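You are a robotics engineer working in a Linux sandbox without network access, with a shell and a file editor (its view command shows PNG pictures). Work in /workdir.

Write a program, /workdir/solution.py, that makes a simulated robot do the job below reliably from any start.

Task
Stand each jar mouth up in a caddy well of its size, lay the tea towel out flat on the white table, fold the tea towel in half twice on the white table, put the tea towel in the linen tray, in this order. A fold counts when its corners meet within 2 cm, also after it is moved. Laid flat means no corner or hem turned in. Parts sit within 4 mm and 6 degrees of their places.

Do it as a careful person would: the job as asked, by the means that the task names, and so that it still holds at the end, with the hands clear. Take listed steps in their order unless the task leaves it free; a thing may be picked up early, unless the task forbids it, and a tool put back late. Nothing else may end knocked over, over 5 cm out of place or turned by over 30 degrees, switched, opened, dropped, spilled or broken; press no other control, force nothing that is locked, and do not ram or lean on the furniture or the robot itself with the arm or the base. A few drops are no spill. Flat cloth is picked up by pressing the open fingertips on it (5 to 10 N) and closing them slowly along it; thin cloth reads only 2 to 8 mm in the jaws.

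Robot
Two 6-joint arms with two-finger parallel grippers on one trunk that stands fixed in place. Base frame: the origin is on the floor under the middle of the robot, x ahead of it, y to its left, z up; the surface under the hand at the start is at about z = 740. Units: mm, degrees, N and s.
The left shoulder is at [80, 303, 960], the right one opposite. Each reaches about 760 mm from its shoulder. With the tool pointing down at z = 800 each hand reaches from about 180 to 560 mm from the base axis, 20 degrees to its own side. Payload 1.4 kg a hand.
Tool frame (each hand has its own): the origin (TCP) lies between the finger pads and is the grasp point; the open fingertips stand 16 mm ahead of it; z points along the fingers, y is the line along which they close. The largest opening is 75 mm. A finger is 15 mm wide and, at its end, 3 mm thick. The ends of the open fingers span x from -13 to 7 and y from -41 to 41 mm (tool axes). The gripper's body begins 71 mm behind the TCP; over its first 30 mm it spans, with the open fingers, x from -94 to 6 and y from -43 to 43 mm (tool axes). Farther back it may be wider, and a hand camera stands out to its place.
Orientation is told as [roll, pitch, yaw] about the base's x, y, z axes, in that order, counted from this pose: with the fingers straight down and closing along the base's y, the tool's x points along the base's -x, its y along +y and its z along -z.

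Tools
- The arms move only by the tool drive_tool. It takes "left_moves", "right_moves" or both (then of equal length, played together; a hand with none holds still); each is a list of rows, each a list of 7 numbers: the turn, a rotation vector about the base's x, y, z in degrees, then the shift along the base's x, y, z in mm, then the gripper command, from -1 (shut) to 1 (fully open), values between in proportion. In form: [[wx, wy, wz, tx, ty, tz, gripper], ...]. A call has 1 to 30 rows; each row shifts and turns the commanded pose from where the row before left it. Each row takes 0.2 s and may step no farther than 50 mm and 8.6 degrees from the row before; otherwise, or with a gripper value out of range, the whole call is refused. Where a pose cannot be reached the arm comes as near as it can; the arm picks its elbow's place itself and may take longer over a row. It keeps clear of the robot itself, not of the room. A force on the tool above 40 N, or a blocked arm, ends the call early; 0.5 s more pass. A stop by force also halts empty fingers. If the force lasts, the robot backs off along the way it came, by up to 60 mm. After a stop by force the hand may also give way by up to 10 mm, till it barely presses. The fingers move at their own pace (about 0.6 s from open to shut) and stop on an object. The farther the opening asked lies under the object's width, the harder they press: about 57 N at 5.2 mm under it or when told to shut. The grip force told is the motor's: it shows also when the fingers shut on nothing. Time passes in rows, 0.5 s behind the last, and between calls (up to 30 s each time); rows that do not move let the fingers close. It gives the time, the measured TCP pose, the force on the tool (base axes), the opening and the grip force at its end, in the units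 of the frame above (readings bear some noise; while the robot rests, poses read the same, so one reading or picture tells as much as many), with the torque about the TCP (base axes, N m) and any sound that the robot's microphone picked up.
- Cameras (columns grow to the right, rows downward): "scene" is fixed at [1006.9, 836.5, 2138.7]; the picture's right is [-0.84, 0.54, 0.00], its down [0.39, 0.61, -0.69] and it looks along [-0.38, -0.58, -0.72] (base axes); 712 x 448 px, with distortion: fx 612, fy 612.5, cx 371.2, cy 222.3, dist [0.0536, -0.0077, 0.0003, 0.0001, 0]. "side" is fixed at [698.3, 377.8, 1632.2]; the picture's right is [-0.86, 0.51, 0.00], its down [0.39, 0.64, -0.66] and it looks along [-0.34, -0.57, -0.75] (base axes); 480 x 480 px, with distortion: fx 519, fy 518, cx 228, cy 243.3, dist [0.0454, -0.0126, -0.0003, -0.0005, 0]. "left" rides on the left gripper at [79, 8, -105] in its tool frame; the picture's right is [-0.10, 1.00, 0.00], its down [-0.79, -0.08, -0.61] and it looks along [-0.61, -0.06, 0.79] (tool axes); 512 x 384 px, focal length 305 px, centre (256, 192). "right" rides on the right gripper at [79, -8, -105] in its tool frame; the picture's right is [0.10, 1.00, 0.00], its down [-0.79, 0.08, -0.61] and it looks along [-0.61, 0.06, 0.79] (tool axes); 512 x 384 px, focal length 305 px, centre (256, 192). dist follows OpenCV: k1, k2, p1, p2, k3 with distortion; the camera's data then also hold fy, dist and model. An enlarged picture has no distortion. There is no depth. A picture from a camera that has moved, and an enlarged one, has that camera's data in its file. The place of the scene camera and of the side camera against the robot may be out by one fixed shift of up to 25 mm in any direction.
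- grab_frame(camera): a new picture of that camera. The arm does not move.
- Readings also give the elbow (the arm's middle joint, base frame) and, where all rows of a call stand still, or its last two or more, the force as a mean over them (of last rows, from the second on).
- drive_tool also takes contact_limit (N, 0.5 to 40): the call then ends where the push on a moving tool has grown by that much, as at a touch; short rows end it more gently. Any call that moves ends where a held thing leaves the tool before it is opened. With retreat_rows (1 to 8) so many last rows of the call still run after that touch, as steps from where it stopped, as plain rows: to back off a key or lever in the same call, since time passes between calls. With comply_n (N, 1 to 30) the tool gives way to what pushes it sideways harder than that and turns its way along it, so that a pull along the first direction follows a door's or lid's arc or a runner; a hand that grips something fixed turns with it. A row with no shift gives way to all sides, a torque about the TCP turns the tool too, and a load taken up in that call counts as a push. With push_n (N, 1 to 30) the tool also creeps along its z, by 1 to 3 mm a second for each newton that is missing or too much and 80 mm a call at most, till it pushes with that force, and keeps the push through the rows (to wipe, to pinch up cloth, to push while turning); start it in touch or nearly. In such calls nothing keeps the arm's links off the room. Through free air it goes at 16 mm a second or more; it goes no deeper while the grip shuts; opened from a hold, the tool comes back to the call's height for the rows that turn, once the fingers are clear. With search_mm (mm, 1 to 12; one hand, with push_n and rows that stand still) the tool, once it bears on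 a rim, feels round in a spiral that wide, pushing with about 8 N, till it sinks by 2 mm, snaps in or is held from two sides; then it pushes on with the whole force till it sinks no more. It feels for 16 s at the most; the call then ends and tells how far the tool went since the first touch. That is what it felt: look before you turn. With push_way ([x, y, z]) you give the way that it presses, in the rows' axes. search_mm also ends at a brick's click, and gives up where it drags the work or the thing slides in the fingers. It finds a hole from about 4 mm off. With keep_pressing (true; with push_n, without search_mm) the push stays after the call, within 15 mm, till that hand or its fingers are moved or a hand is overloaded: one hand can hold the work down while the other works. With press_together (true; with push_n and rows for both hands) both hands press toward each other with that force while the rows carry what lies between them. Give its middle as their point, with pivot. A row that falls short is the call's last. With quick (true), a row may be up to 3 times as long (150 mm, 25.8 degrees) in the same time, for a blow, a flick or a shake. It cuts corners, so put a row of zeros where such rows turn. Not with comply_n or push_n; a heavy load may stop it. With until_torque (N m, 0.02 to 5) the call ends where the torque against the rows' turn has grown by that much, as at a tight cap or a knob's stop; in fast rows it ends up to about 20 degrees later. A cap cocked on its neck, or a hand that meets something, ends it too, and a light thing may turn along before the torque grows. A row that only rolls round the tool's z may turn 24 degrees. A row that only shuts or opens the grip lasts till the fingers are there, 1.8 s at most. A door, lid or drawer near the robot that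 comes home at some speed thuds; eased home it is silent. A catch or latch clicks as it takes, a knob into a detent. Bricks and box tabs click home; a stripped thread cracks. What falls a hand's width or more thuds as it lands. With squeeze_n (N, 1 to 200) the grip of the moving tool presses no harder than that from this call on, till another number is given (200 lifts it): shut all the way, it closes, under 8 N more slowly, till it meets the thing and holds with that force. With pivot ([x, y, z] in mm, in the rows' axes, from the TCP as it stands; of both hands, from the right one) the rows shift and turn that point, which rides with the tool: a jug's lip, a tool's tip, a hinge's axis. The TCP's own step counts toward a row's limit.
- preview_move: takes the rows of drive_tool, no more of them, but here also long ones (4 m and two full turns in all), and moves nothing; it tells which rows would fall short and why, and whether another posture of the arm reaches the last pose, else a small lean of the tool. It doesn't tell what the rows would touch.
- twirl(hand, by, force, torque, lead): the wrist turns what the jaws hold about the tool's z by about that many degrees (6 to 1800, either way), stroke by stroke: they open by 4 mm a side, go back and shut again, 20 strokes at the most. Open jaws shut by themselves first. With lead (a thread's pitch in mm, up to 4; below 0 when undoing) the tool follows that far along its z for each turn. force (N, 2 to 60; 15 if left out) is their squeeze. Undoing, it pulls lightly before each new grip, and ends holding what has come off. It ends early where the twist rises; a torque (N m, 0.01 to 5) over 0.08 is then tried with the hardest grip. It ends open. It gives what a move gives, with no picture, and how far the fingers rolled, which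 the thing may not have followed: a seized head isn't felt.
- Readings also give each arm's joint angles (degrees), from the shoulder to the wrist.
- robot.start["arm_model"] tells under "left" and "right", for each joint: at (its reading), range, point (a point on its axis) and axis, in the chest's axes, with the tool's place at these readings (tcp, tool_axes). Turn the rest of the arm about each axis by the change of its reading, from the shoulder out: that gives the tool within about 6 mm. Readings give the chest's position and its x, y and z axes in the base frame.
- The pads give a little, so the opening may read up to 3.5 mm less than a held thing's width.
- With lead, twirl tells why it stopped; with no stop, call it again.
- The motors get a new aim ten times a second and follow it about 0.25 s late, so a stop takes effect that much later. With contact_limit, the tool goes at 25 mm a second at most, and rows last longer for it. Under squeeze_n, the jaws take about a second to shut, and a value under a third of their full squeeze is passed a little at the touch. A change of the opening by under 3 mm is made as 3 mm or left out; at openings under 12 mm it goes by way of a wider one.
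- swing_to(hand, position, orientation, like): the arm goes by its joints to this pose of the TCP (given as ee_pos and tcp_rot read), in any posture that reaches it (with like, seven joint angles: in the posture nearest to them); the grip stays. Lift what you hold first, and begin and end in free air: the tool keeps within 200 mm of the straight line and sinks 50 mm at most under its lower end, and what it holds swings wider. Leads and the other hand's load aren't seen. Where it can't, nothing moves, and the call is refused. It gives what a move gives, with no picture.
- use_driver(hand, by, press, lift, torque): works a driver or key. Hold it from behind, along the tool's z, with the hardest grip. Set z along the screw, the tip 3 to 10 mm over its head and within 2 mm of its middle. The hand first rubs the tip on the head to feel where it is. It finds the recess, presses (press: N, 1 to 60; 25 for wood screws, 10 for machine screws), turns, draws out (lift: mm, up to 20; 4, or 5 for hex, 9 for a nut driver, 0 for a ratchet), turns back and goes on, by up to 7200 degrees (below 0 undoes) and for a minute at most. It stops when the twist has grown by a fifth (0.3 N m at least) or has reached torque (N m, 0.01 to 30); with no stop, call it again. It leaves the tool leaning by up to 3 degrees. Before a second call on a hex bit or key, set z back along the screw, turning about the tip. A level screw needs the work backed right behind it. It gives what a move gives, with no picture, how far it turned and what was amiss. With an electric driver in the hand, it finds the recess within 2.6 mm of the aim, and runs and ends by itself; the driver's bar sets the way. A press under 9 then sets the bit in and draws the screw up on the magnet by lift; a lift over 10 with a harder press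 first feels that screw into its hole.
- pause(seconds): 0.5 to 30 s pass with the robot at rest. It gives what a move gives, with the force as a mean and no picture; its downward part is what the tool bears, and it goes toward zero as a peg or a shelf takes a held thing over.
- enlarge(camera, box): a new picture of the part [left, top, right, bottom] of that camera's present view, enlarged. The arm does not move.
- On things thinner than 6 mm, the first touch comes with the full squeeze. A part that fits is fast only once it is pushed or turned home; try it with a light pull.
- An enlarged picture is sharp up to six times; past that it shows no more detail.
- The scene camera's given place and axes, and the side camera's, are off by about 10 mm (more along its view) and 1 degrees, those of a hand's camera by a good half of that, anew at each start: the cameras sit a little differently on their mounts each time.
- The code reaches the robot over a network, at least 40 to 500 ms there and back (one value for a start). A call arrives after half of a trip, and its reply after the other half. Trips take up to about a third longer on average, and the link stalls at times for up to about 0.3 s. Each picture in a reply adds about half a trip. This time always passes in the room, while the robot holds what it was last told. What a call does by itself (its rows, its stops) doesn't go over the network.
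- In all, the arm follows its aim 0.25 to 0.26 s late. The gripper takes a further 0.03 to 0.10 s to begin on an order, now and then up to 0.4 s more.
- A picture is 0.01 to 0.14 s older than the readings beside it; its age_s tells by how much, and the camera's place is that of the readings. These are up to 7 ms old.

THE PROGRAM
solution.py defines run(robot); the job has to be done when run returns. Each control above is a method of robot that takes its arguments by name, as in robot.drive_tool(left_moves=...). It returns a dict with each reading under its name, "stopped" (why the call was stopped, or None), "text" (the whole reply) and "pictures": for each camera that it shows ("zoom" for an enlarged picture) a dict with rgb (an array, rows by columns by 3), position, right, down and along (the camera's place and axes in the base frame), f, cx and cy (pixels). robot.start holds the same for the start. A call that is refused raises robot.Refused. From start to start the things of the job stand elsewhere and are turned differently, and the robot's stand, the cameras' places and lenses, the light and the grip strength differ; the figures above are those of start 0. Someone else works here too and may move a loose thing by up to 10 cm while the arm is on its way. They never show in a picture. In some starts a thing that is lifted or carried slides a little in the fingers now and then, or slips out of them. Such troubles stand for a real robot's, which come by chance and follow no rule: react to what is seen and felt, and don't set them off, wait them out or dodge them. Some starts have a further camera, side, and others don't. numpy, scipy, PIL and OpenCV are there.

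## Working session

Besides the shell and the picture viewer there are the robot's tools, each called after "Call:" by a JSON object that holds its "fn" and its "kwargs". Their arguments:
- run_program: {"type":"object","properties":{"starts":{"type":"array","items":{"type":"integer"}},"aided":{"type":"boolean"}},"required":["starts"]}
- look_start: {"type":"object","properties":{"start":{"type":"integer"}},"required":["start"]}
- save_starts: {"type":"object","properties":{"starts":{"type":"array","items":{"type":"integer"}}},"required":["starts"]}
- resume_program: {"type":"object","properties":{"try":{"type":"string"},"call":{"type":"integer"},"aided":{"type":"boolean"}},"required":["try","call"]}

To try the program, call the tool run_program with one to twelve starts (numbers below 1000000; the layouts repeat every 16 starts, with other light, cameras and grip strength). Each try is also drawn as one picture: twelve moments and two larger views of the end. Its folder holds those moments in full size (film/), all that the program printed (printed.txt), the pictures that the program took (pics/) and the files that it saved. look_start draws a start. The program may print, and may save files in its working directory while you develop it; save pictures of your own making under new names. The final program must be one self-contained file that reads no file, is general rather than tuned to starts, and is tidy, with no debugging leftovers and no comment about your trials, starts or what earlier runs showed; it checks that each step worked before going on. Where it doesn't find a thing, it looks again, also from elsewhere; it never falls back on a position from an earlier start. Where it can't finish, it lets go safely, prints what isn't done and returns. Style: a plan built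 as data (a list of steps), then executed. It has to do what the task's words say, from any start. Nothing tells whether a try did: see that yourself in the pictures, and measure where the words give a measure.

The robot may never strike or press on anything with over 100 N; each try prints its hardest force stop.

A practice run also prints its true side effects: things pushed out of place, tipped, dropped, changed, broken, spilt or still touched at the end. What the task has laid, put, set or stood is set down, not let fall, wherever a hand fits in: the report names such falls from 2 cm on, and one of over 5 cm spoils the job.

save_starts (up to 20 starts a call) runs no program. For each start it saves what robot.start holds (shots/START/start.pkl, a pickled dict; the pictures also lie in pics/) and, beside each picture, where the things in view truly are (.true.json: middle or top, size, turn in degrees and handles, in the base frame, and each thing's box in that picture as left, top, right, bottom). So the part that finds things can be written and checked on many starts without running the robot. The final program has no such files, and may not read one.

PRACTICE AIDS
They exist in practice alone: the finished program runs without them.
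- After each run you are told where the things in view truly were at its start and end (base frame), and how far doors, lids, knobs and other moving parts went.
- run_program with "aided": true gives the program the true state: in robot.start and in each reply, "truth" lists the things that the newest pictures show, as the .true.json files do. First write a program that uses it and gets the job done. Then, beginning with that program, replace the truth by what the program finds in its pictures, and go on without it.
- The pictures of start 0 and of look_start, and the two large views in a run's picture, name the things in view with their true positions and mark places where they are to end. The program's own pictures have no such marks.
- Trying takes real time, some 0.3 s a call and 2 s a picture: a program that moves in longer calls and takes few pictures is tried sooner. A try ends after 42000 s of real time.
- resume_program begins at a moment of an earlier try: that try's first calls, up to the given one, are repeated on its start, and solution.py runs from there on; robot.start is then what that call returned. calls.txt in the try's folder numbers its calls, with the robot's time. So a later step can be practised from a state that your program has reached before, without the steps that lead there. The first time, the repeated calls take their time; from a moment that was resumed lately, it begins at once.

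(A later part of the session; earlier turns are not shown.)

View /workdir/view/a.png

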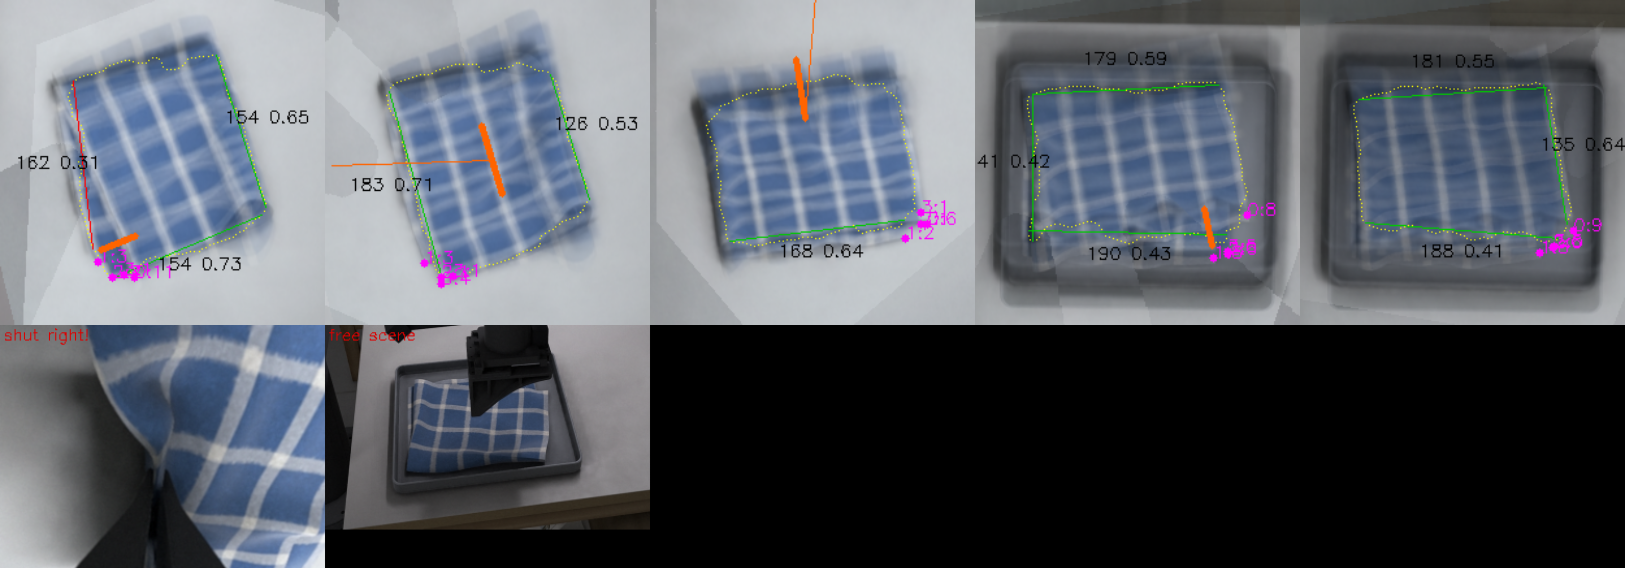

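```bash
cd /workdir; cat dev/lg.py | head -30; python3 - <<'EOF'
import sys; sys.path.insert(0,'dev')
import pickle,numpy as np
np.set_printoptions(precision=1,suppress=True,linewidth=200)
f=open('runs/089_start34/log.pk','rb'); L=[]
while True:
    try: L.append(pickle.load(f))
    except EOFError: break
for i in range(96,119):
    n,k,r=L[i]
    t=[x for x in r.get('truth') or [] if 'towel' in x['name']]
    print(i,n,len(k.get('right_moves',[])),r.get('right_ee_pos'),r.get('right_tcp_rot'),r.get('right_width'),r.get('right_ft_force'),r.get('stopped'),t[0]['own_corners'] if t else '')
EOF
grep -v SAVED runs/084_start34/out.txt | cut -c1-220; sed -n 1,200p runs/084_start34/solution.py >/dev/null; tail -32 runs/084_start34/solution.py
```

```text
import pickle,cv2,numpy as np,glob,sys
sys.path.insert(0,'/workdir/dev')
np.set_printoptions(precision=2,suppress=True,linewidth=200)
def load(run,decode=True):
    out=[]
    with open(f'/workdir/runs/{run}/log.pk','rb') as f:
        while True:
            try: n,k,r=pickle.load(f)
            except EOFError: break
            if decode:
                for p in r['pictures'].values(): p['rgb']=cv2.imdecode(p['rgb'],1)
            out.append((n,k,r))
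    return out
def state(run):
    import sol
    S=pickle.load(open(f'/workdir/runs/{run}/state.pk','rb'))
    for vs in S[1:]:
        for v in vs:
            if not hasattr(v,'filled'): v.filled=(v.rgb.max(2)>0).astype(np.uint8) if not v.camera.arm else np.ones(v.rgb.shape[:2],np.uint8)
            v.refresh()
    return S
def to_mine(st,n):
    """rigid map truth->my frame from the caddy"""
    import truth,sol
    c=truth.things(n%16)[0]; T=sol.Landmark.caddy([*c['centre'][:2],np.radians(c['yaw']+90)])
    a=sol.bearing(st.room.caddy.middle)-sol.bearing(T.middle); R=sol.turn_about(2,a); d=st.room.caddy.middle-R@T.middle
    return lambda p:R@np.array(p,float)+d, a
ALL=[0,1,2,3,4,5,6,8,10,11,13,15]
def logviews(run,st):
    """all pictures of a run as Views under st's calibration"""
96 drive_tool 0 [190.2, -127.5, 1091.2] [26.6, 19.2, -45.4] 71.6 [-0.5, -0.7, -0.3] None [[476.0, 88.0, 746.0], [455.0, 102.0, 742.0], [470.0, 88.0, 741.0], [470.0, 77.0, 741.0]]
97 drive_tool 13 [350.6, -41.1, 827.1] [4.2, 0.3, -11.7] 57.6 [-2.4, -1.9, -0.2] None [[476.0, 88.0, 746.0], [455.0, 102.0, 742.0], [470.0, 88.0, 741.0], [470.0, 77.0, 741.0]]
98 enlarge 0 None None None None None [[476.0, 88.0, 746.0], [455.0, 102.0, 742.0], [470.0, 88.0, 741.0], [470.0, 77.0, 741.0]]
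99 enlarge 0 None None None None None [[476.0, 88.0, 746.0], [455.0, 102.0, 742.0], [470.0, 88.0, 741.0], [470.0, 77.0, 741.0]]
100 drive_tool 5 [351.1, -46.6, 774.9] [3.9, 0.9, -12.4] 57.6 [-0.3, 1.2, 1.6] None [[476.0, 88.0, 746.0], [455.0, 102.0, 742.0], [470.0, 88.0, 741.0], [470.0, 77.0, 741.0]]
101 drive_tool 8 [348.4, -45.5, 757.3] [3.8, 0.9, -11.9] 57.6 [2.0, -0.2, 17.0] None [[476.0, 88.0, 746.0], [455.0, 102.0, 742.0], [470.0, 88.0, 741.0], [470.0, 77.0, 741.0]]
102 drive_tool 5 [348.9, -32.5, 756.9] [4.9, 1.7, -11.3] 21.6 [-0.9, -6.0, 17.4] None [[473.0, 79.0, 747.0], [453.0, 95.0, 742.0], [468.0, 81.0, 741.0], [468.0, 70.0, 741.0]]
103 drive_tool 2 [348.8, -32.2, 757.0] [4.9, 1.7, -11.5] 21.6 [-0.5, -5.8, 17.4] None [[473.0, 80.0, 747.0], [453.0, 95.0, 742.0], [468.0, 81.0, 741.0], [468.0, 70.0, 741.0]]
104 drive_tool 2 [344.6, -27.9, 757.3] [5.2, 2.6, -10.9] 2.0 [-2.3, -5.5, 18.8] None [[479.0, 64.0, 744.0], [464.0, 88.0, 743.0], [477.0, 73.0, 741.0], [475.0, 62.0, 741.0]]
105 drive_tool 6 [342.7, -28.4, 766.9] [5.2, 3.0, -10.7] 2.0 [0.7, 0.4, -1.2] None [[481.0, 61.0, 744.0], [467.0, 86.0, 743.0], [479.0, 71.0, 741.0], [478.0, 60.0, 741.0]]
106 drive_tool 5 [348.1, -47.7, 771.3] [3.6, 1.5, -12.3] 2.0 [3.4, 1.7, -0.7] None [[477.0, 58.0, 746.0], [463.0, 82.0, 743.0], [476.0, 68.0, 741.0], [475.0, 58.0, 741.0]]
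107 drive_tool 2 [347.9, -49.4, 771.1] [3.2, 1.5, -12.4] 58.0 [2.7, 1.0, -1.0] None [[477.0, 59.0, 746.0], [463.0, 82.0, 743.0], [476.0, 69.0, 741.0], [475.0, 58.0, 741.0]]
108 drive_tool 3 [349.4, -43.1, 773.8] [3.9, 1.1, -12.1] 58.0 [-1.0, 0.2, -0.9] None [[477.0, 59.0, 746.0], [463.0, 82.0, 743.0], [476.0, 69.0, 741.0], [475.0, 58.0, 741.0]]
109 drive_tool 8 [347.3, -44.9, 757.0] [3.3, 1.1, -12.0] 58.0 [0.8, -0.2, 18.9] None [[477.0, 59.0, 746.0], [463.0, 82.0, 743.0], [476.0, 69.0, 741.0], [475.0, 58.0, 741.0]]
110 drive_tool 5 [348.8, -28.0, 756.5] [5.3, 2.0, -12.1] 20.8 [-1.6, -5.6, 20.6] None [[473.0, 58.0, 746.0], [457.0, 81.0, 743.0], [470.0, 68.0, 741.0], [469.0, 57.0, 741.0]]
111 drive_tool 2 [348.8, -27.9, 756.5] [5.3, 2.1, -12.1] 20.8 [-1.4, -6.8, 20.4] None [[473.0, 58.0, 746.0], [457.0, 81.0, 743.0], [470.0, 68.0, 741.0], [469.0, 57.0, 741.0]]
112 drive_tool 2 [349.0, -22.8, 756.9] [6.2, 2.3, -12.2] 11.2 [-1.6, -5.0, 20.0] None [[471.0, 64.0, 746.0], [454.0, 86.0, 743.0], [468.0, 74.0, 741.0], [467.0, 62.0, 741.0]]
113 drive_tool 6 [348.9, -18.7, 771.0] [6.9, 2.8, -12.3] 3.6 [1.1, -0.6, 0.8] None [[472.0, 56.0, 748.0], [455.0, 89.0, 743.0], [469.0, 75.0, 741.0], [468.0, 64.0, 741.0]]
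114 grab_frame 0 None None None None None [[472.0, 56.0, 748.0], [455.0, 89.0, 743.0], [469.0, 75.0, 741.0], [468.0, 64.0, 741.0]]
115 drive_tool 20 [380.8, -406.3, 776.8] [5.1, 1.6, -3.4] 3.6 [-3.5, 2.3, 2.5] None [[498.0, -320.0, 747.0], [466.0, -278.0, 748.0], [479.0, -282.0, 746.0], [480.0, -284.0, 745.0]]
116 drive_tool 2 [380.5, -405.6, 776.9] [5.2, 1.7, -3.4] 30.4 [0.0, 1.0, -0.7] None [[498.0, -317.0, 749.0], [466.0, -277.0, 748.0], [480.0, -281.0, 746.0], [480.0, -283.0, 745.0]]
117 drive_tool 14 [380.7, -404.8, 851.9] [-9.9, 1.4, -2.7] 30.4 [-0.2, 0.5, -0.9] None [[498.0, -318.0, 748.0], [466.0, -277.0, 748.0], [480.0, -281.0, 746.0], [480.0, -283.0, 745.0]]
118 enlarge 0 None None None None None [[498.0, -318.0, 748.0], [466.0, -277.0, 748.0], [480.0, -281.0, 746.0], [480.0, -283.0, 745.0]]
[8 676s r8 c2] see_towel ('t008', 'area 0.25 seen 1.00 rag 17', 'sides', array([147., 168., 181., 203.]), 'true', [39, 12, 14, 20, 23, 28], array([11.,  3.,  2.,  1.]), 'err', array([39., 23., 19., 31.]), 0.27)
[8 676s r8 c2] VARIANT 0
[8 676s r8 c2] STACK before -17 [12, 39, 14, 20, 28, 23] [[0, 0, 0], [-12, -1, 1], [-21, -18, 2], [8, 6, 10]]
[8 676s r9 c3] HAUL Slide WIDE_TOUCH c2.6 gap999 turn-80 l [503  16]>[392 -13]
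[17 703s r63 c4] done [[478, 95, 10], [447, 115, 3], [467, 113, 2], [471, 101, 1]] [38, 13, 13, 20, 23, 28]  ('local', [[4, -13, 6], [-6, 16, -1], [4, 3, -2], [-2, -6, -3]])
[23 710s r70 c5] see_towel ('t023', 'area 0.23 seen 1.00 rag 15', 'sides', array([129., 175., 182., 191.]), 'true', [38, 13, 13, 20, 23, 28], array([10.,  3.,  2.,  1.]), 'err', array([34., 23., 14., 27.]), 0.27)
[23 710s r70 c5] STACK before -73 [13, 38, 13, 20, 28, 23] [[0, 0, 0], [-13, -1, 1], [-20, -19, 2], [8, 5, 9]]
[23 710s r71 c5] HAUL Slide WIDE_TOUCH c0.9 gap999 turn-24 r [405   5]>[393 -73]
[31 733s r115 c6] done [[491, 25, 11], [463, 51, 3], [483, 44, 2], [485, 32, 1]] [38, 12, 14, 20, 22, 28]  ('local', [[3, -13, 7], [-3, 17, -1], [3, 2, -2], [-3, -6, -3]])
[37 741s r123 c7] see_towel ('t037', 'area 0.23 seen 1.00 rag 15', 'sides', array([146., 185., 164., 179.]), 'true', [38, 12, 14, 20, 22, 28], array([11.,  3.,  2.,  1.]), 'err', array([20., 24.,  4., 12.]), 0.27)
[37 741s r123 c8] STACK before -85 [12, 38, 14, 20, 28, 22] [[0, 0, 0], [-12, -1, 1], [-20, -20, 2], [7, 5, 10]]
[37 741s r123 c8] STACK slid -85 [12, 38, 14, 20, 28, 22] [[0, 0, 0], [-12, -1, 1], [-20, -20, 2], [7, 5, 10]]
[47 759s r156 c8] send TROUBLE something slipped from the fingers
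[51 762s r172 c8] STACK shut -85 [13, 39, 13, 20, 28, 23] [[0, 0, 0], [-13, 0, 1], [-21, -19, 1], [8, 6, 7]]
[51 762s r172 c8] [('r', 3.6, 54)]
[54 767s r197 c9] STACK mid -85 [13, 41, 12, 21, 29, 25] [[0, 0, 0], [-13, 1, 1], [-23, -17, 2], [11, 4, 2]]
[56 770s r215 c9] STACK there -85 [7, 42, 24, 18, 20, 31] [[0, 0, 0], [-7, 1, 1], [-11, -16, 3], [23, 8, 4]]
[56 770s r215 c9] [('r', 3.6, 54)]
[63 778s r237 c9] STACK end -85 [6, 43, 25, 19, 20, 30] [[0, 0, 0], [-6, 1, 1], [-11, -16, 3], [23, 9, 6]]
[63 778s r237 c9] END maxrss 187
    i=norm(tw.corners-c).argmin(); p=tw.corner_patches(UP)[i]; a=unit(p.hems[0]-left_of(p.hems[1])); return np.array([a,left_of(a)])
def nudge_at(st,spot,d,gap,by,cant,force):
    kind=replace(NUDGE,opening=gap-3,force=force,cant=cant*DEG); spot=at_height(spot,TABLE_Z+2.)
    h=best_haul(st,[Option(reach_cost(st.room,a,spot),[Pull(a,kind,np.array([spot,spot]),np.full(2,bearing(d)),10*UP)],Nudge) for a in st.arms[:1]])
    say('NUDGE',spot[:2].round(),'gap',gap,'by',by,'cant',cant,'force',force); h.pulls[h.arms[0]].by=by; h.run(None)
def experiment(robot):
    global TOWING_PINCH, WIDE_TOUCH, resting_pulls
    st=take_over(robot,'/workdir/runs/076_start34/t343.pk'); watch_work(st,True); lenient(); globals()['CLOSE_UPS']=False
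    tw=see_towel(st,st.room.towel); order=[3,2,1,0]; C=lambda: towel_truth(st,SPY)[order]
    n=variant(); front=np.array([1.,0,0])
    WIDE_TOUCH=replace(WIDE_TOUCH,force=[5,8][n%2])
    def resting_pulls(station,middles,turns,half,facing):
        for a in (-np.pi/2,np.pi/2):
            yield from ([Pull(arm,WIDE_TOUCH,middles,facing+a+turns,10*UP,flips=(0.0,))] for arm in station.arms)
    def short(tw,front):
        s=np.roll(tw.corners,-1,0)-tw.corners; w=unit(s-np.roll(s,2,0))[np.argsort(norm(s)+np.roll(norm(s),2))[:2]]; return max(w,key=lambda x:x@front)
    def stack(t,ob):
        _,ax,_=ob.frame; c=C(); say('STACK',t,round(bearing(ax[:,0])/DEG),gaps(c),((c-c[0])@ax).round().astype(int).tolist())
    for k in range(3):
        front=short(tw,front); ob=Oblong(tw.corners,front,UP); stack('before',ob); m,ax,half=ob.frame
        if towing_cost(st,lambda p:m+at_height(p,0.)@ax.T)<1.0: break
        pl=list(best_places(st.room,rectangle_outline(half,0,40,None,0).points,bearing(ax[:,0]),lambda placed:4*towing_cost(st,placed)+reach_cost(st.room,st.arms[1],placed([(0,0),(60,0)])).sum(-1),3))
        h=best_haul(st,slides(st,ob,pl,1)); h.run(tw); front=turn_about(2,h.turn/2)@front
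        tw=see_towel(st,surroundings(h.pulls[h.arms[0]].track[-1],90)[:,:2])
    ob=Oblong(tw.corners,short(tw,front),UP); stack('slid',ob)
    TOWING_PINCH=[replace(TOWING_PINCH,opening=58,lead=29,depth=34,cant=5*DEG,force=10,bulk=1),replace(TOWING_PINCH,opening=46,lead=23,depth=22,cant=8*DEG,force=8,bulk=1)][n]
    h=best_haul(st,towings(st,ob)); arm=h.arms[0]; around=lambda:surroundings(arm.tip,90)
    h.approach(tw); h.press([arm],TOWING_PINCH.force); film(st,around(),['side'],'down'); h.gather([arm],TOWING_PINCH); film(st,around(),['side',arm.name+'!'],'shut'); stack('shut',ob); say(grips(h))
    h.lift([arm],10); h.advance(2*SUBSTEPS,5*SUBSTEPS); film(st,around(),['side'],'mid'); stack('mid',ob); h.advance(5*SUBSTEPS,-2*SUBSTEPS-1); film(st,around(),['side'],'there'); stack('there',ob); say(grips(h))
    h.release([arm],30); st.park(arm)
    film(st,surroundings(st.room.tray.middle,140),['side','scene'],'end'); film(st,surroundings(C().mean(0),60),['scene','side'],'end')
    stack('end',ob)
```

```bash
cd /workdir; cat > /tmp/e.py <<'EOF'
import sys; sys.path.insert(0,'/workdir/dev'); from ed import *
F='72_towel_haul.py'
between(F,"TOWING_PINCH = Pinch(","\n\n@dataclass\nclass Pull","SCOOP = Pinch(opening=40, lead=0, strictness=12, within=5, drop=16, force=2, cant=58 * DEG, firmness=15, parting=22)\n")
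sub(F,('''        across = hook.pose[1][:, 1]
        onto_lower_finger = self.posture(hook, 6, -0.3 * HOOK.opening * np.sign(across[2]) * across)
        with suppress(Slip):
            self.rig.follow({hook: [onto_lower_finger]}, speed=0.15, opening=4.0)
        self.shut({hook: hook.aim})
''','''        self.clamp(hook, self.posture(hook, 6), 0.3)
'''),
('''    def lift(self, arms, height):''','''    def clamp(self, arm, posture, share):
        """Shuts a hand that lies on its side, lowering it by a share of its opening towards the lower finger."""
        across = arm.pose[1][:, 1]
        with suppress(Slip):
            self.rig.follow({arm: [arm.shift_tip(posture, -share * arm.opening * np.sign(across[2]) * across)]}, speed=0.15, opening=4.0)
        self.shut({arm: arm.aim})

    def lift(self, arms, height):'''),
('''class Slide(Haul):''','''class Towing(Haul):
    """The hand lies on its side, runs its lower finger over the table under the second crease and draws the towel by that."""

    def run(self, towel):
        (arm,) = self.arms
        self.approach(towel)
        self.press([arm], SCOOP.force)
        self.rig.follow({arm: self.paths[arm][SUBSTEPS:2 * SUBSTEPS + 1]}, speed=0.12, press=SCOOP.force, rest=2, sliding=True)
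        self.clamp(arm, arm.joints, 0.45)
        if arm.width < SCOOP.bulk:
            raise Trouble("the finger does not get under the towel")
        self.advance(3 * SUBSTEPS, -2 * SUBSTEPS - 1, speed=0.4)
        self.rig.settle({arm: self.posture(arm, -2)}, within=4, tries=2)
        self.release([arm])


class Slide(Haul):'''))
F='74_towel_steps.py'
between(F,"def towings(","def halving_cost(",'''def towings(station, oblong):
    """Ways to tow the folded towel over a long side of the tray and into it, by the middle of its second crease."""
    tray, front = station.room.tray, oblong.creases[-1]
    edge = at_height(oblong.middle + oblong.half[0] * front, station.room.floor(oblong.middle))
    way = tray.axes[:, 1] * np.sign(tray.axes[:, 1] @ (tray.middle - oblong.middle + 100 * front))
    start, end = edge - 35 * front, at_height(tray.middle, TRAY_FLOOR) + (oblong.half[0] - 12) * way
    curve = CubicHermiteSpline([0, 1], [start, end], norm(end - start) * np.array([front, way]))
    shares, headings = [0, 0, 0.07, 0.15, 0.3, 0.47, 0.64, 0.79, 0.91, 1], None
    track = curve(shares) + np.outer([19, 19, 24, 38, 47, 47, 46, 40, 30, SCOOP.drop], UP)
    track[0] += 40 * front
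    headings, tilts = np.unwrap(bearing(curve(shares, 1))), np.array([0, 0, 0, 0, -3, -8, -14, -20, -26, -30]) * DEG
    return [Option(reach_cost(station.room, arm, track).max(), [Pull(arm, SCOOP, track, headings, 8 * way + 14 * UP, tilt=tilts)], Towing)
            for arm in station.arms if np.ptp(headings) < 50 * DEG]


'''.replace(", headings = [0, 0, 0.07, 0.15, 0.3, 0.47, 0.64, 0.79, 0.91, 1], None"," = [0, 0, 0.07, 0.15, 0.3, 0.47, 0.64, 0.79, 0.91, 1]"))
EOF
python3 /tmp/e.py; python3 build.py x_r.py; cat > dev/t81.py <<'EOF'
import sys,pickle; sys.path.insert(0,'/workdir/dev')
from lg import *; from sol import *
st,_=pickle.load(open('/workdir/runs/'+sys.argv[1],'rb')); r=st.room; print(r.tray.place,r.table.place,TRAY_TOP)
def ob(m,f):
    ax=turn_about(2,f*DEG); return Oblong(at_height(m,740.)+at_height(np.array([[-1,-1],[1,-1],[1,1],[-1,1]])*[76,95],0.)@ax.T,np.array([[.7,.7,0],ax[:,1],ax[:,0]]))
for f in (-110,-90,-70):
  print('facing',f)
  for y in (60,0,-50,-100,-140):
    row=[]
    for x in (330,390,450,510,570):
        h=best_haul(st,towings(st,ob([x,y],f))); row.append('%s%5.1f'%(h.arms[0].name[0],h.cost) if h else '   -  ')
    print(y,*row)
EOF
python3 dev/t81.py 089_start34/t095.pk
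```

```text
3489 lines
[ 388.69 -355.83    0.  ] [492.69 -31.83   1.59] 765.0
facing -110
60 r 11.8 r  6.8 r  6.8 r  6.8 r  6.9
0 r 12.1 r  7.3 r  7.3 r  7.4 r  7.4
-50 r 13.4 r 10.3 r 10.2 r 10.3 r  8.7
-100    -      -      -   r 24.9 r 10.8
-140    -      -      -   r 59.3 r 11.9
facing -90
60 r  6.8 r  6.7 r  6.8 r  6.8 r  7.4
0 r  7.6 r  7.5 r  7.6 r  7.7 r  8.1
-50 r  9.2 r  9.1 r  9.2 r  8.7 r  8.8
-100    -      -   r 57.5 r 41.8 r  9.0
-140    -      -      -   r 88.1    -  
facing -70
60 r  6.8 r  6.8 r  7.4 r  9.2    -  
0 r  7.2 r  7.3 r  7.9    -      -  
-50 r  8.2 r  8.3 r  8.8    -      -  
-100    -      -      -      -      -  
-140    -      -      -      -      -  
```

```bash
cd /workdir; cat > dev/x_r.py <<'EOF'
def experiment(robot):
    st=take_over(robot,'/workdir/runs/076_start34/t343.pk'); v=variant(); robot.pause(seconds=.5); watch_work(st,'folds')
    trace('better_places',lambda r,*a:[(round(c),m[:2].round(),round(bearing(ax[:,0])/DEG)) for c,m,ax in r] or ...)
    w=TowelWork(st); w.ways=np.array([[-.7,.7,0],[0,-1,0],[1,0,0.]]); w.align=lambda s:0
    def stack(t):
        c=towel_truth(st,SPY)[[3,2,1,0]]; say('STACK',t,gaps(c),c[0].round(),((c-c[0])@turn_about(2,bearing(w.ways[-1]))).round().astype(int).tolist())
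    plain=Haul.clamp
    def clamp(h,arm,*a):
        stack('in'); say((arm.tip-h.pulls[arm].track[1]).round(1)); film(st,surroundings(arm.tip,60),['side',arm.name+'!'],'in'); plain(h,arm,*a); say(grips(h),(arm.tip-h.pulls[arm].track[1]).round(1)); stack('shut'); film(st,surroundings(arm.tip,60),['side',arm.name+'!'],'shut')
    Haul.clamp=clamp
    trace('press',lambda r,h,arms,f:(stack('down'),isinstance(h,Towing) and film(st,surroundings(arms[0].tip,60),[arms[0].name+'!'],'down'),(arms[0].tip-h.pulls[arms[0]].track[0]).round(1))[2],Haul)
    trace('advance',lambda r,h,*a,**k:(stack('there'),film(st,surroundings(h.arms[0].tip,90),['side',h.arms[0].name+'!'],'there'),grips(h))[2],Haul)
    old=Towing.run
    def run(h,towel):
        say('HAUL',show_haul(h))
        try: old(h,towel)
        except Trouble as e: say('TROUBLE',e); st.let_go()
        stack('end'); st.park(); film(st,surroundings(h.pulls[h.arms[0]].track[-1],170),['side','scene'],'end'); raise SystemExit
    Towing.run=run
    try: w.stow()
    except SystemExit: pass
EOF
python3 build.py x_r.py
```

```text
3502 lines
```

Call:
{"fn": "resume_program", "kwargs": {"try": "076_start34", "call": 343, "aided": true}}

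```text
start 34: the program ran to its end; ended at 811 s after 74 calls; force stops 0; side effects: none; picture: runs/090_start34/film.png
truly, at the start (base frame, mm): jar caddy middle [389.0, 342.0, 757.0], turned 92.0 degrees; small washed jar middle [615.0, 170.0, 773.0], turned -111.0 degrees; small washed jar middle [284.0, 156.0, 773.0], turned 18.0 degrees; large washed jar middle [715.0, 222.0, 787.0], turned -6.0 degrees; large washed jar middle [373.0, 167.0, 787.0], turned 144.0 degrees; tea towel middle [504.0, -32.0, 761.0], its own corners [[509.0, 8.0, 741.0], [428.0, -138.0, 760.0], [465.0, -55.0, 798.0], [590.0, 75.0, 741.0]], 24% lying open; white table top [492.0, -35.0, 740.0], turned 90.0 degrees; tray top [392.0, -355.0, 744.0], turned -90.0 degrees; linen tray middle [392.0, -355.0, 752.0], turned -90.0 degrees
truly, at the end (base frame, mm): jar caddy middle [386.0, 343.0, 757.0], turned 93.0 degrees; small washed jar middle [495.0, 348.0, 783.0], turned -92.0 degrees; small washed jar middle [434.0, 346.0, 783.0], turned 92.0 degrees; large washed jar middle [364.0, 342.0, 797.0], turned 41.0 degrees; large washed jar middle [285.0, 339.0, 797.0], turned 168.0 degrees; tea towel middle [397.0, -356.0, 748.0], its own corners [[508.0, -322.0, 750.0], [483.0, -279.0, 747.0], [501.0, -285.0, 746.0], [500.0, -298.0, 745.0]], 28% lying open; white table top [492.0, -35.0, 740.0], turned 90.0 degrees; tray top [392.0, -355.0, 744.0], turned -90.0 degrees; linen tray middle [392.0, -355.0, 752.0], turned -90.0 degrees
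```

```bash
cd /workdir; cut -c1-250 runs/090_start34/out.txt | grep -v SAVED
```

```text
[2 670s r2 c0] VARIANT 2
[13 687s r19 c2] see_towel ('t013', 'area 0.24 seen 1.00 rag 15', 'sides', array([152., 161., 176., 199.]), 'true', [39, 12, 14, 20, 23, 28], array([11.,  3.,  2.,  1.]), 'err', array([33., 22., 14., 26.]), 0.27)
[13 687s r20 c3] better_places [(9, array([353., -54.]), -80), (8, array([352.,   6.]), -80)]
[13 687s r20 c3] HAUL Slide WIDE_TOUCH c2.7 gap999 turn-90 l [505  16]>[352   6]
[19 706s r41 c4] STACK down [12, 39, 14, 20, 28, 23] [467. 130. 741.] [[0, 0, 0], [-12, -1, 1], [-21, -19, 2], [8, 6, 10]]
[19 706s r41 c4] press [-2.7  1.1 -1.2]
[22 716s r84 c5] done [[474, 55, 11], [456, 87, 3], [473, 75, 2], [471, 63, 1]] [38, 12, 13, 21, 22, 28]  ('local', [[-1, -12, 7], [2, 17, -1], [4, 0, -2], [-4, -6, -3]])
[32 730s r101 c6] see_towel ('t032', 'area 0.24 seen 1.00 rag 10', 'sides', array([188., 178., 195., 130.]), 'true', [38, 12, 13, 21, 22, 28], array([11.,  3.,  2.,  1.]), 'err', array([28., 23.,  9., 21.]), 0.28)
[32 730s r102 c8] better_places [(4, array([392.,  27.]), -90), (4, array([391.,  87.]), -90)]
[32 730s r103 c8] HAUL Slide WIDE_TOUCH c0.9 gap999 turn28 l [361  10]>[391  26]
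[38 748s r123 c9] STACK down [12, 37, 14, 20, 28, 22] [471.  63. 741.] [[0, 0, 0], [-12, -1, 1], [-19, -20, 2], [7, 5, 11]]
[38 748s r123 c10] press [-2.7  2.1 -0.1]
[40 754s r156 c10] done [[474, 115, 11], [443, 135, 3], [463, 132, 2], [467, 121, 1]] [37, 12, 13, 20, 22, 28]  ('local', [[4, -13, 7], [-6, 16, -1], [3, 3, -2], [-2, -6, -3]])
[51 771s r174 c11] see_towel ('t051', 'area 0.23 seen 1.00 rag 15', 'sides', array([138., 186., 169., 189.]), 'true', [37, 12, 13, 20, 22, 28], array([11.,  3.,  2.,  1.]), 'err', array([26., 19.,  7., 18.]), 0.28)
[51 771s r175 c12] HAUL Towing SCOOP c7.2 gap999 turn-15 r [416 -52]>[ 396 -420]
[57 788s r190 c12] STACK down [12, 37, 13, 20, 28, 22] [467. 121. 741.] [[0, 0, 0], [-12, -1, 1], [-20, -20, 2], [7, 4, 10]]
[58 788s r190 c12] press [ 2.2 -0.2  0.8]
[59 793s r200 c12] STACK in [13, 38, 14, 20, 28, 23] [467. 121. 741.] [[0, 0, 0], [-13, -1, 1], [-20, -20, 2], [8, 5, 10]]
[59 793s r200 c12] [ 2.7 -1.3 -2.3]
[63 796s r217 c13] [('r', 12.0, 37)] [  9.5 -12.7 -11.7]
[63 796s r217 c13] STACK shut [11, 38, 14, 21, 28, 22] [466. 122. 741.] [[0, 0, 0], [-11, 0, 1], [-19, -20, 2], [9, 5, 10]]
[67 804s r262 c13] STACK there [13, 49, 26, 19, 25, 38] [ 504. -295.  745.] [[0, 0, 0], [-12, 4, 1], [-22, -12, 2], [25, 2, 5]]
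[69 804s r264 c13] advance [('r', 12.0, 37)]
[71 808s r278 c13] STACK end [13, 50, 26, 19, 26, 38] [ 504. -295.  745.] [[0, 0, 0], [-12, 4, 1], [-23, -12, 2], [25, 2, 5]]
[74 811s r282 c13] END maxrss 192
```

View /workdir/runs/090_start34/film1.png

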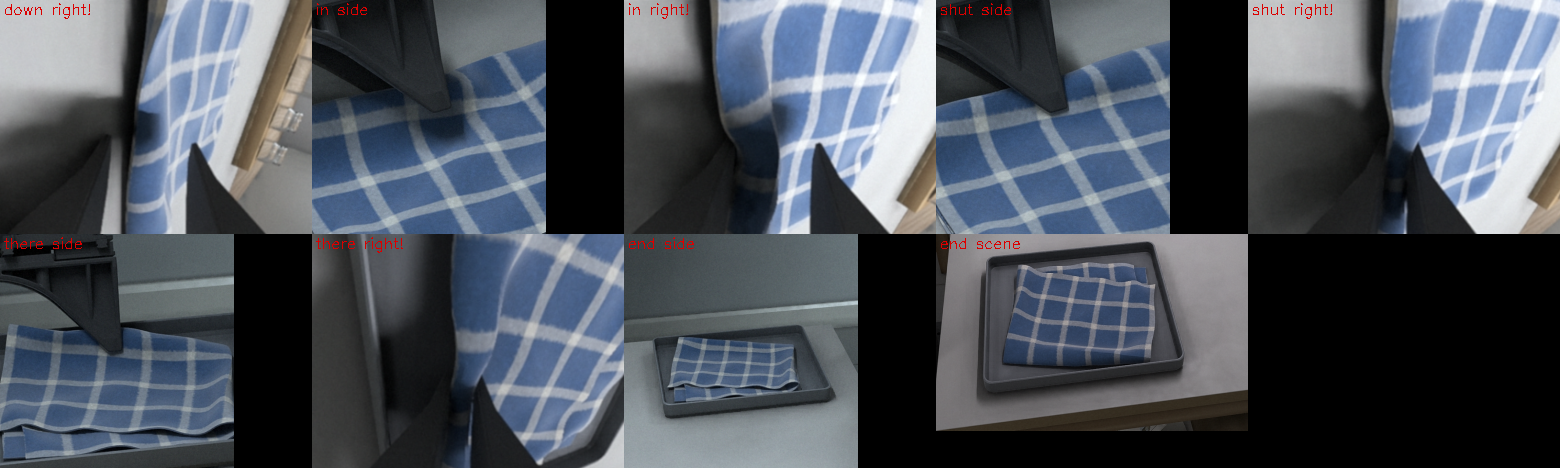

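```bash
cd /workdir; python3 - <<'EOF'
import sys; sys.path.insert(0,'/workdir/dev'); from ed import *
sub('74_towel_steps.py',("1.3 * turns","1.15 * turns"))
sub('/workdir/dev/x_full.py',("TIME_CAP=2700","TIME_CAP=3000"))
K='/workdir/dev/kit3.py'
sub(K,("for C in (Haul,Slide,Nudge,Hooking,Doubling)","for C in (Haul,Slide,Nudge,Towing,Hooking,Doubling)"),
("    trace('gather',","    trace('clamp',lambda r,h,*a:(grips(h),*state(st)),Haul)\n    trace('gather',"))
EOF
python3 build.py x_full.py
```

```text
3512 lines
```

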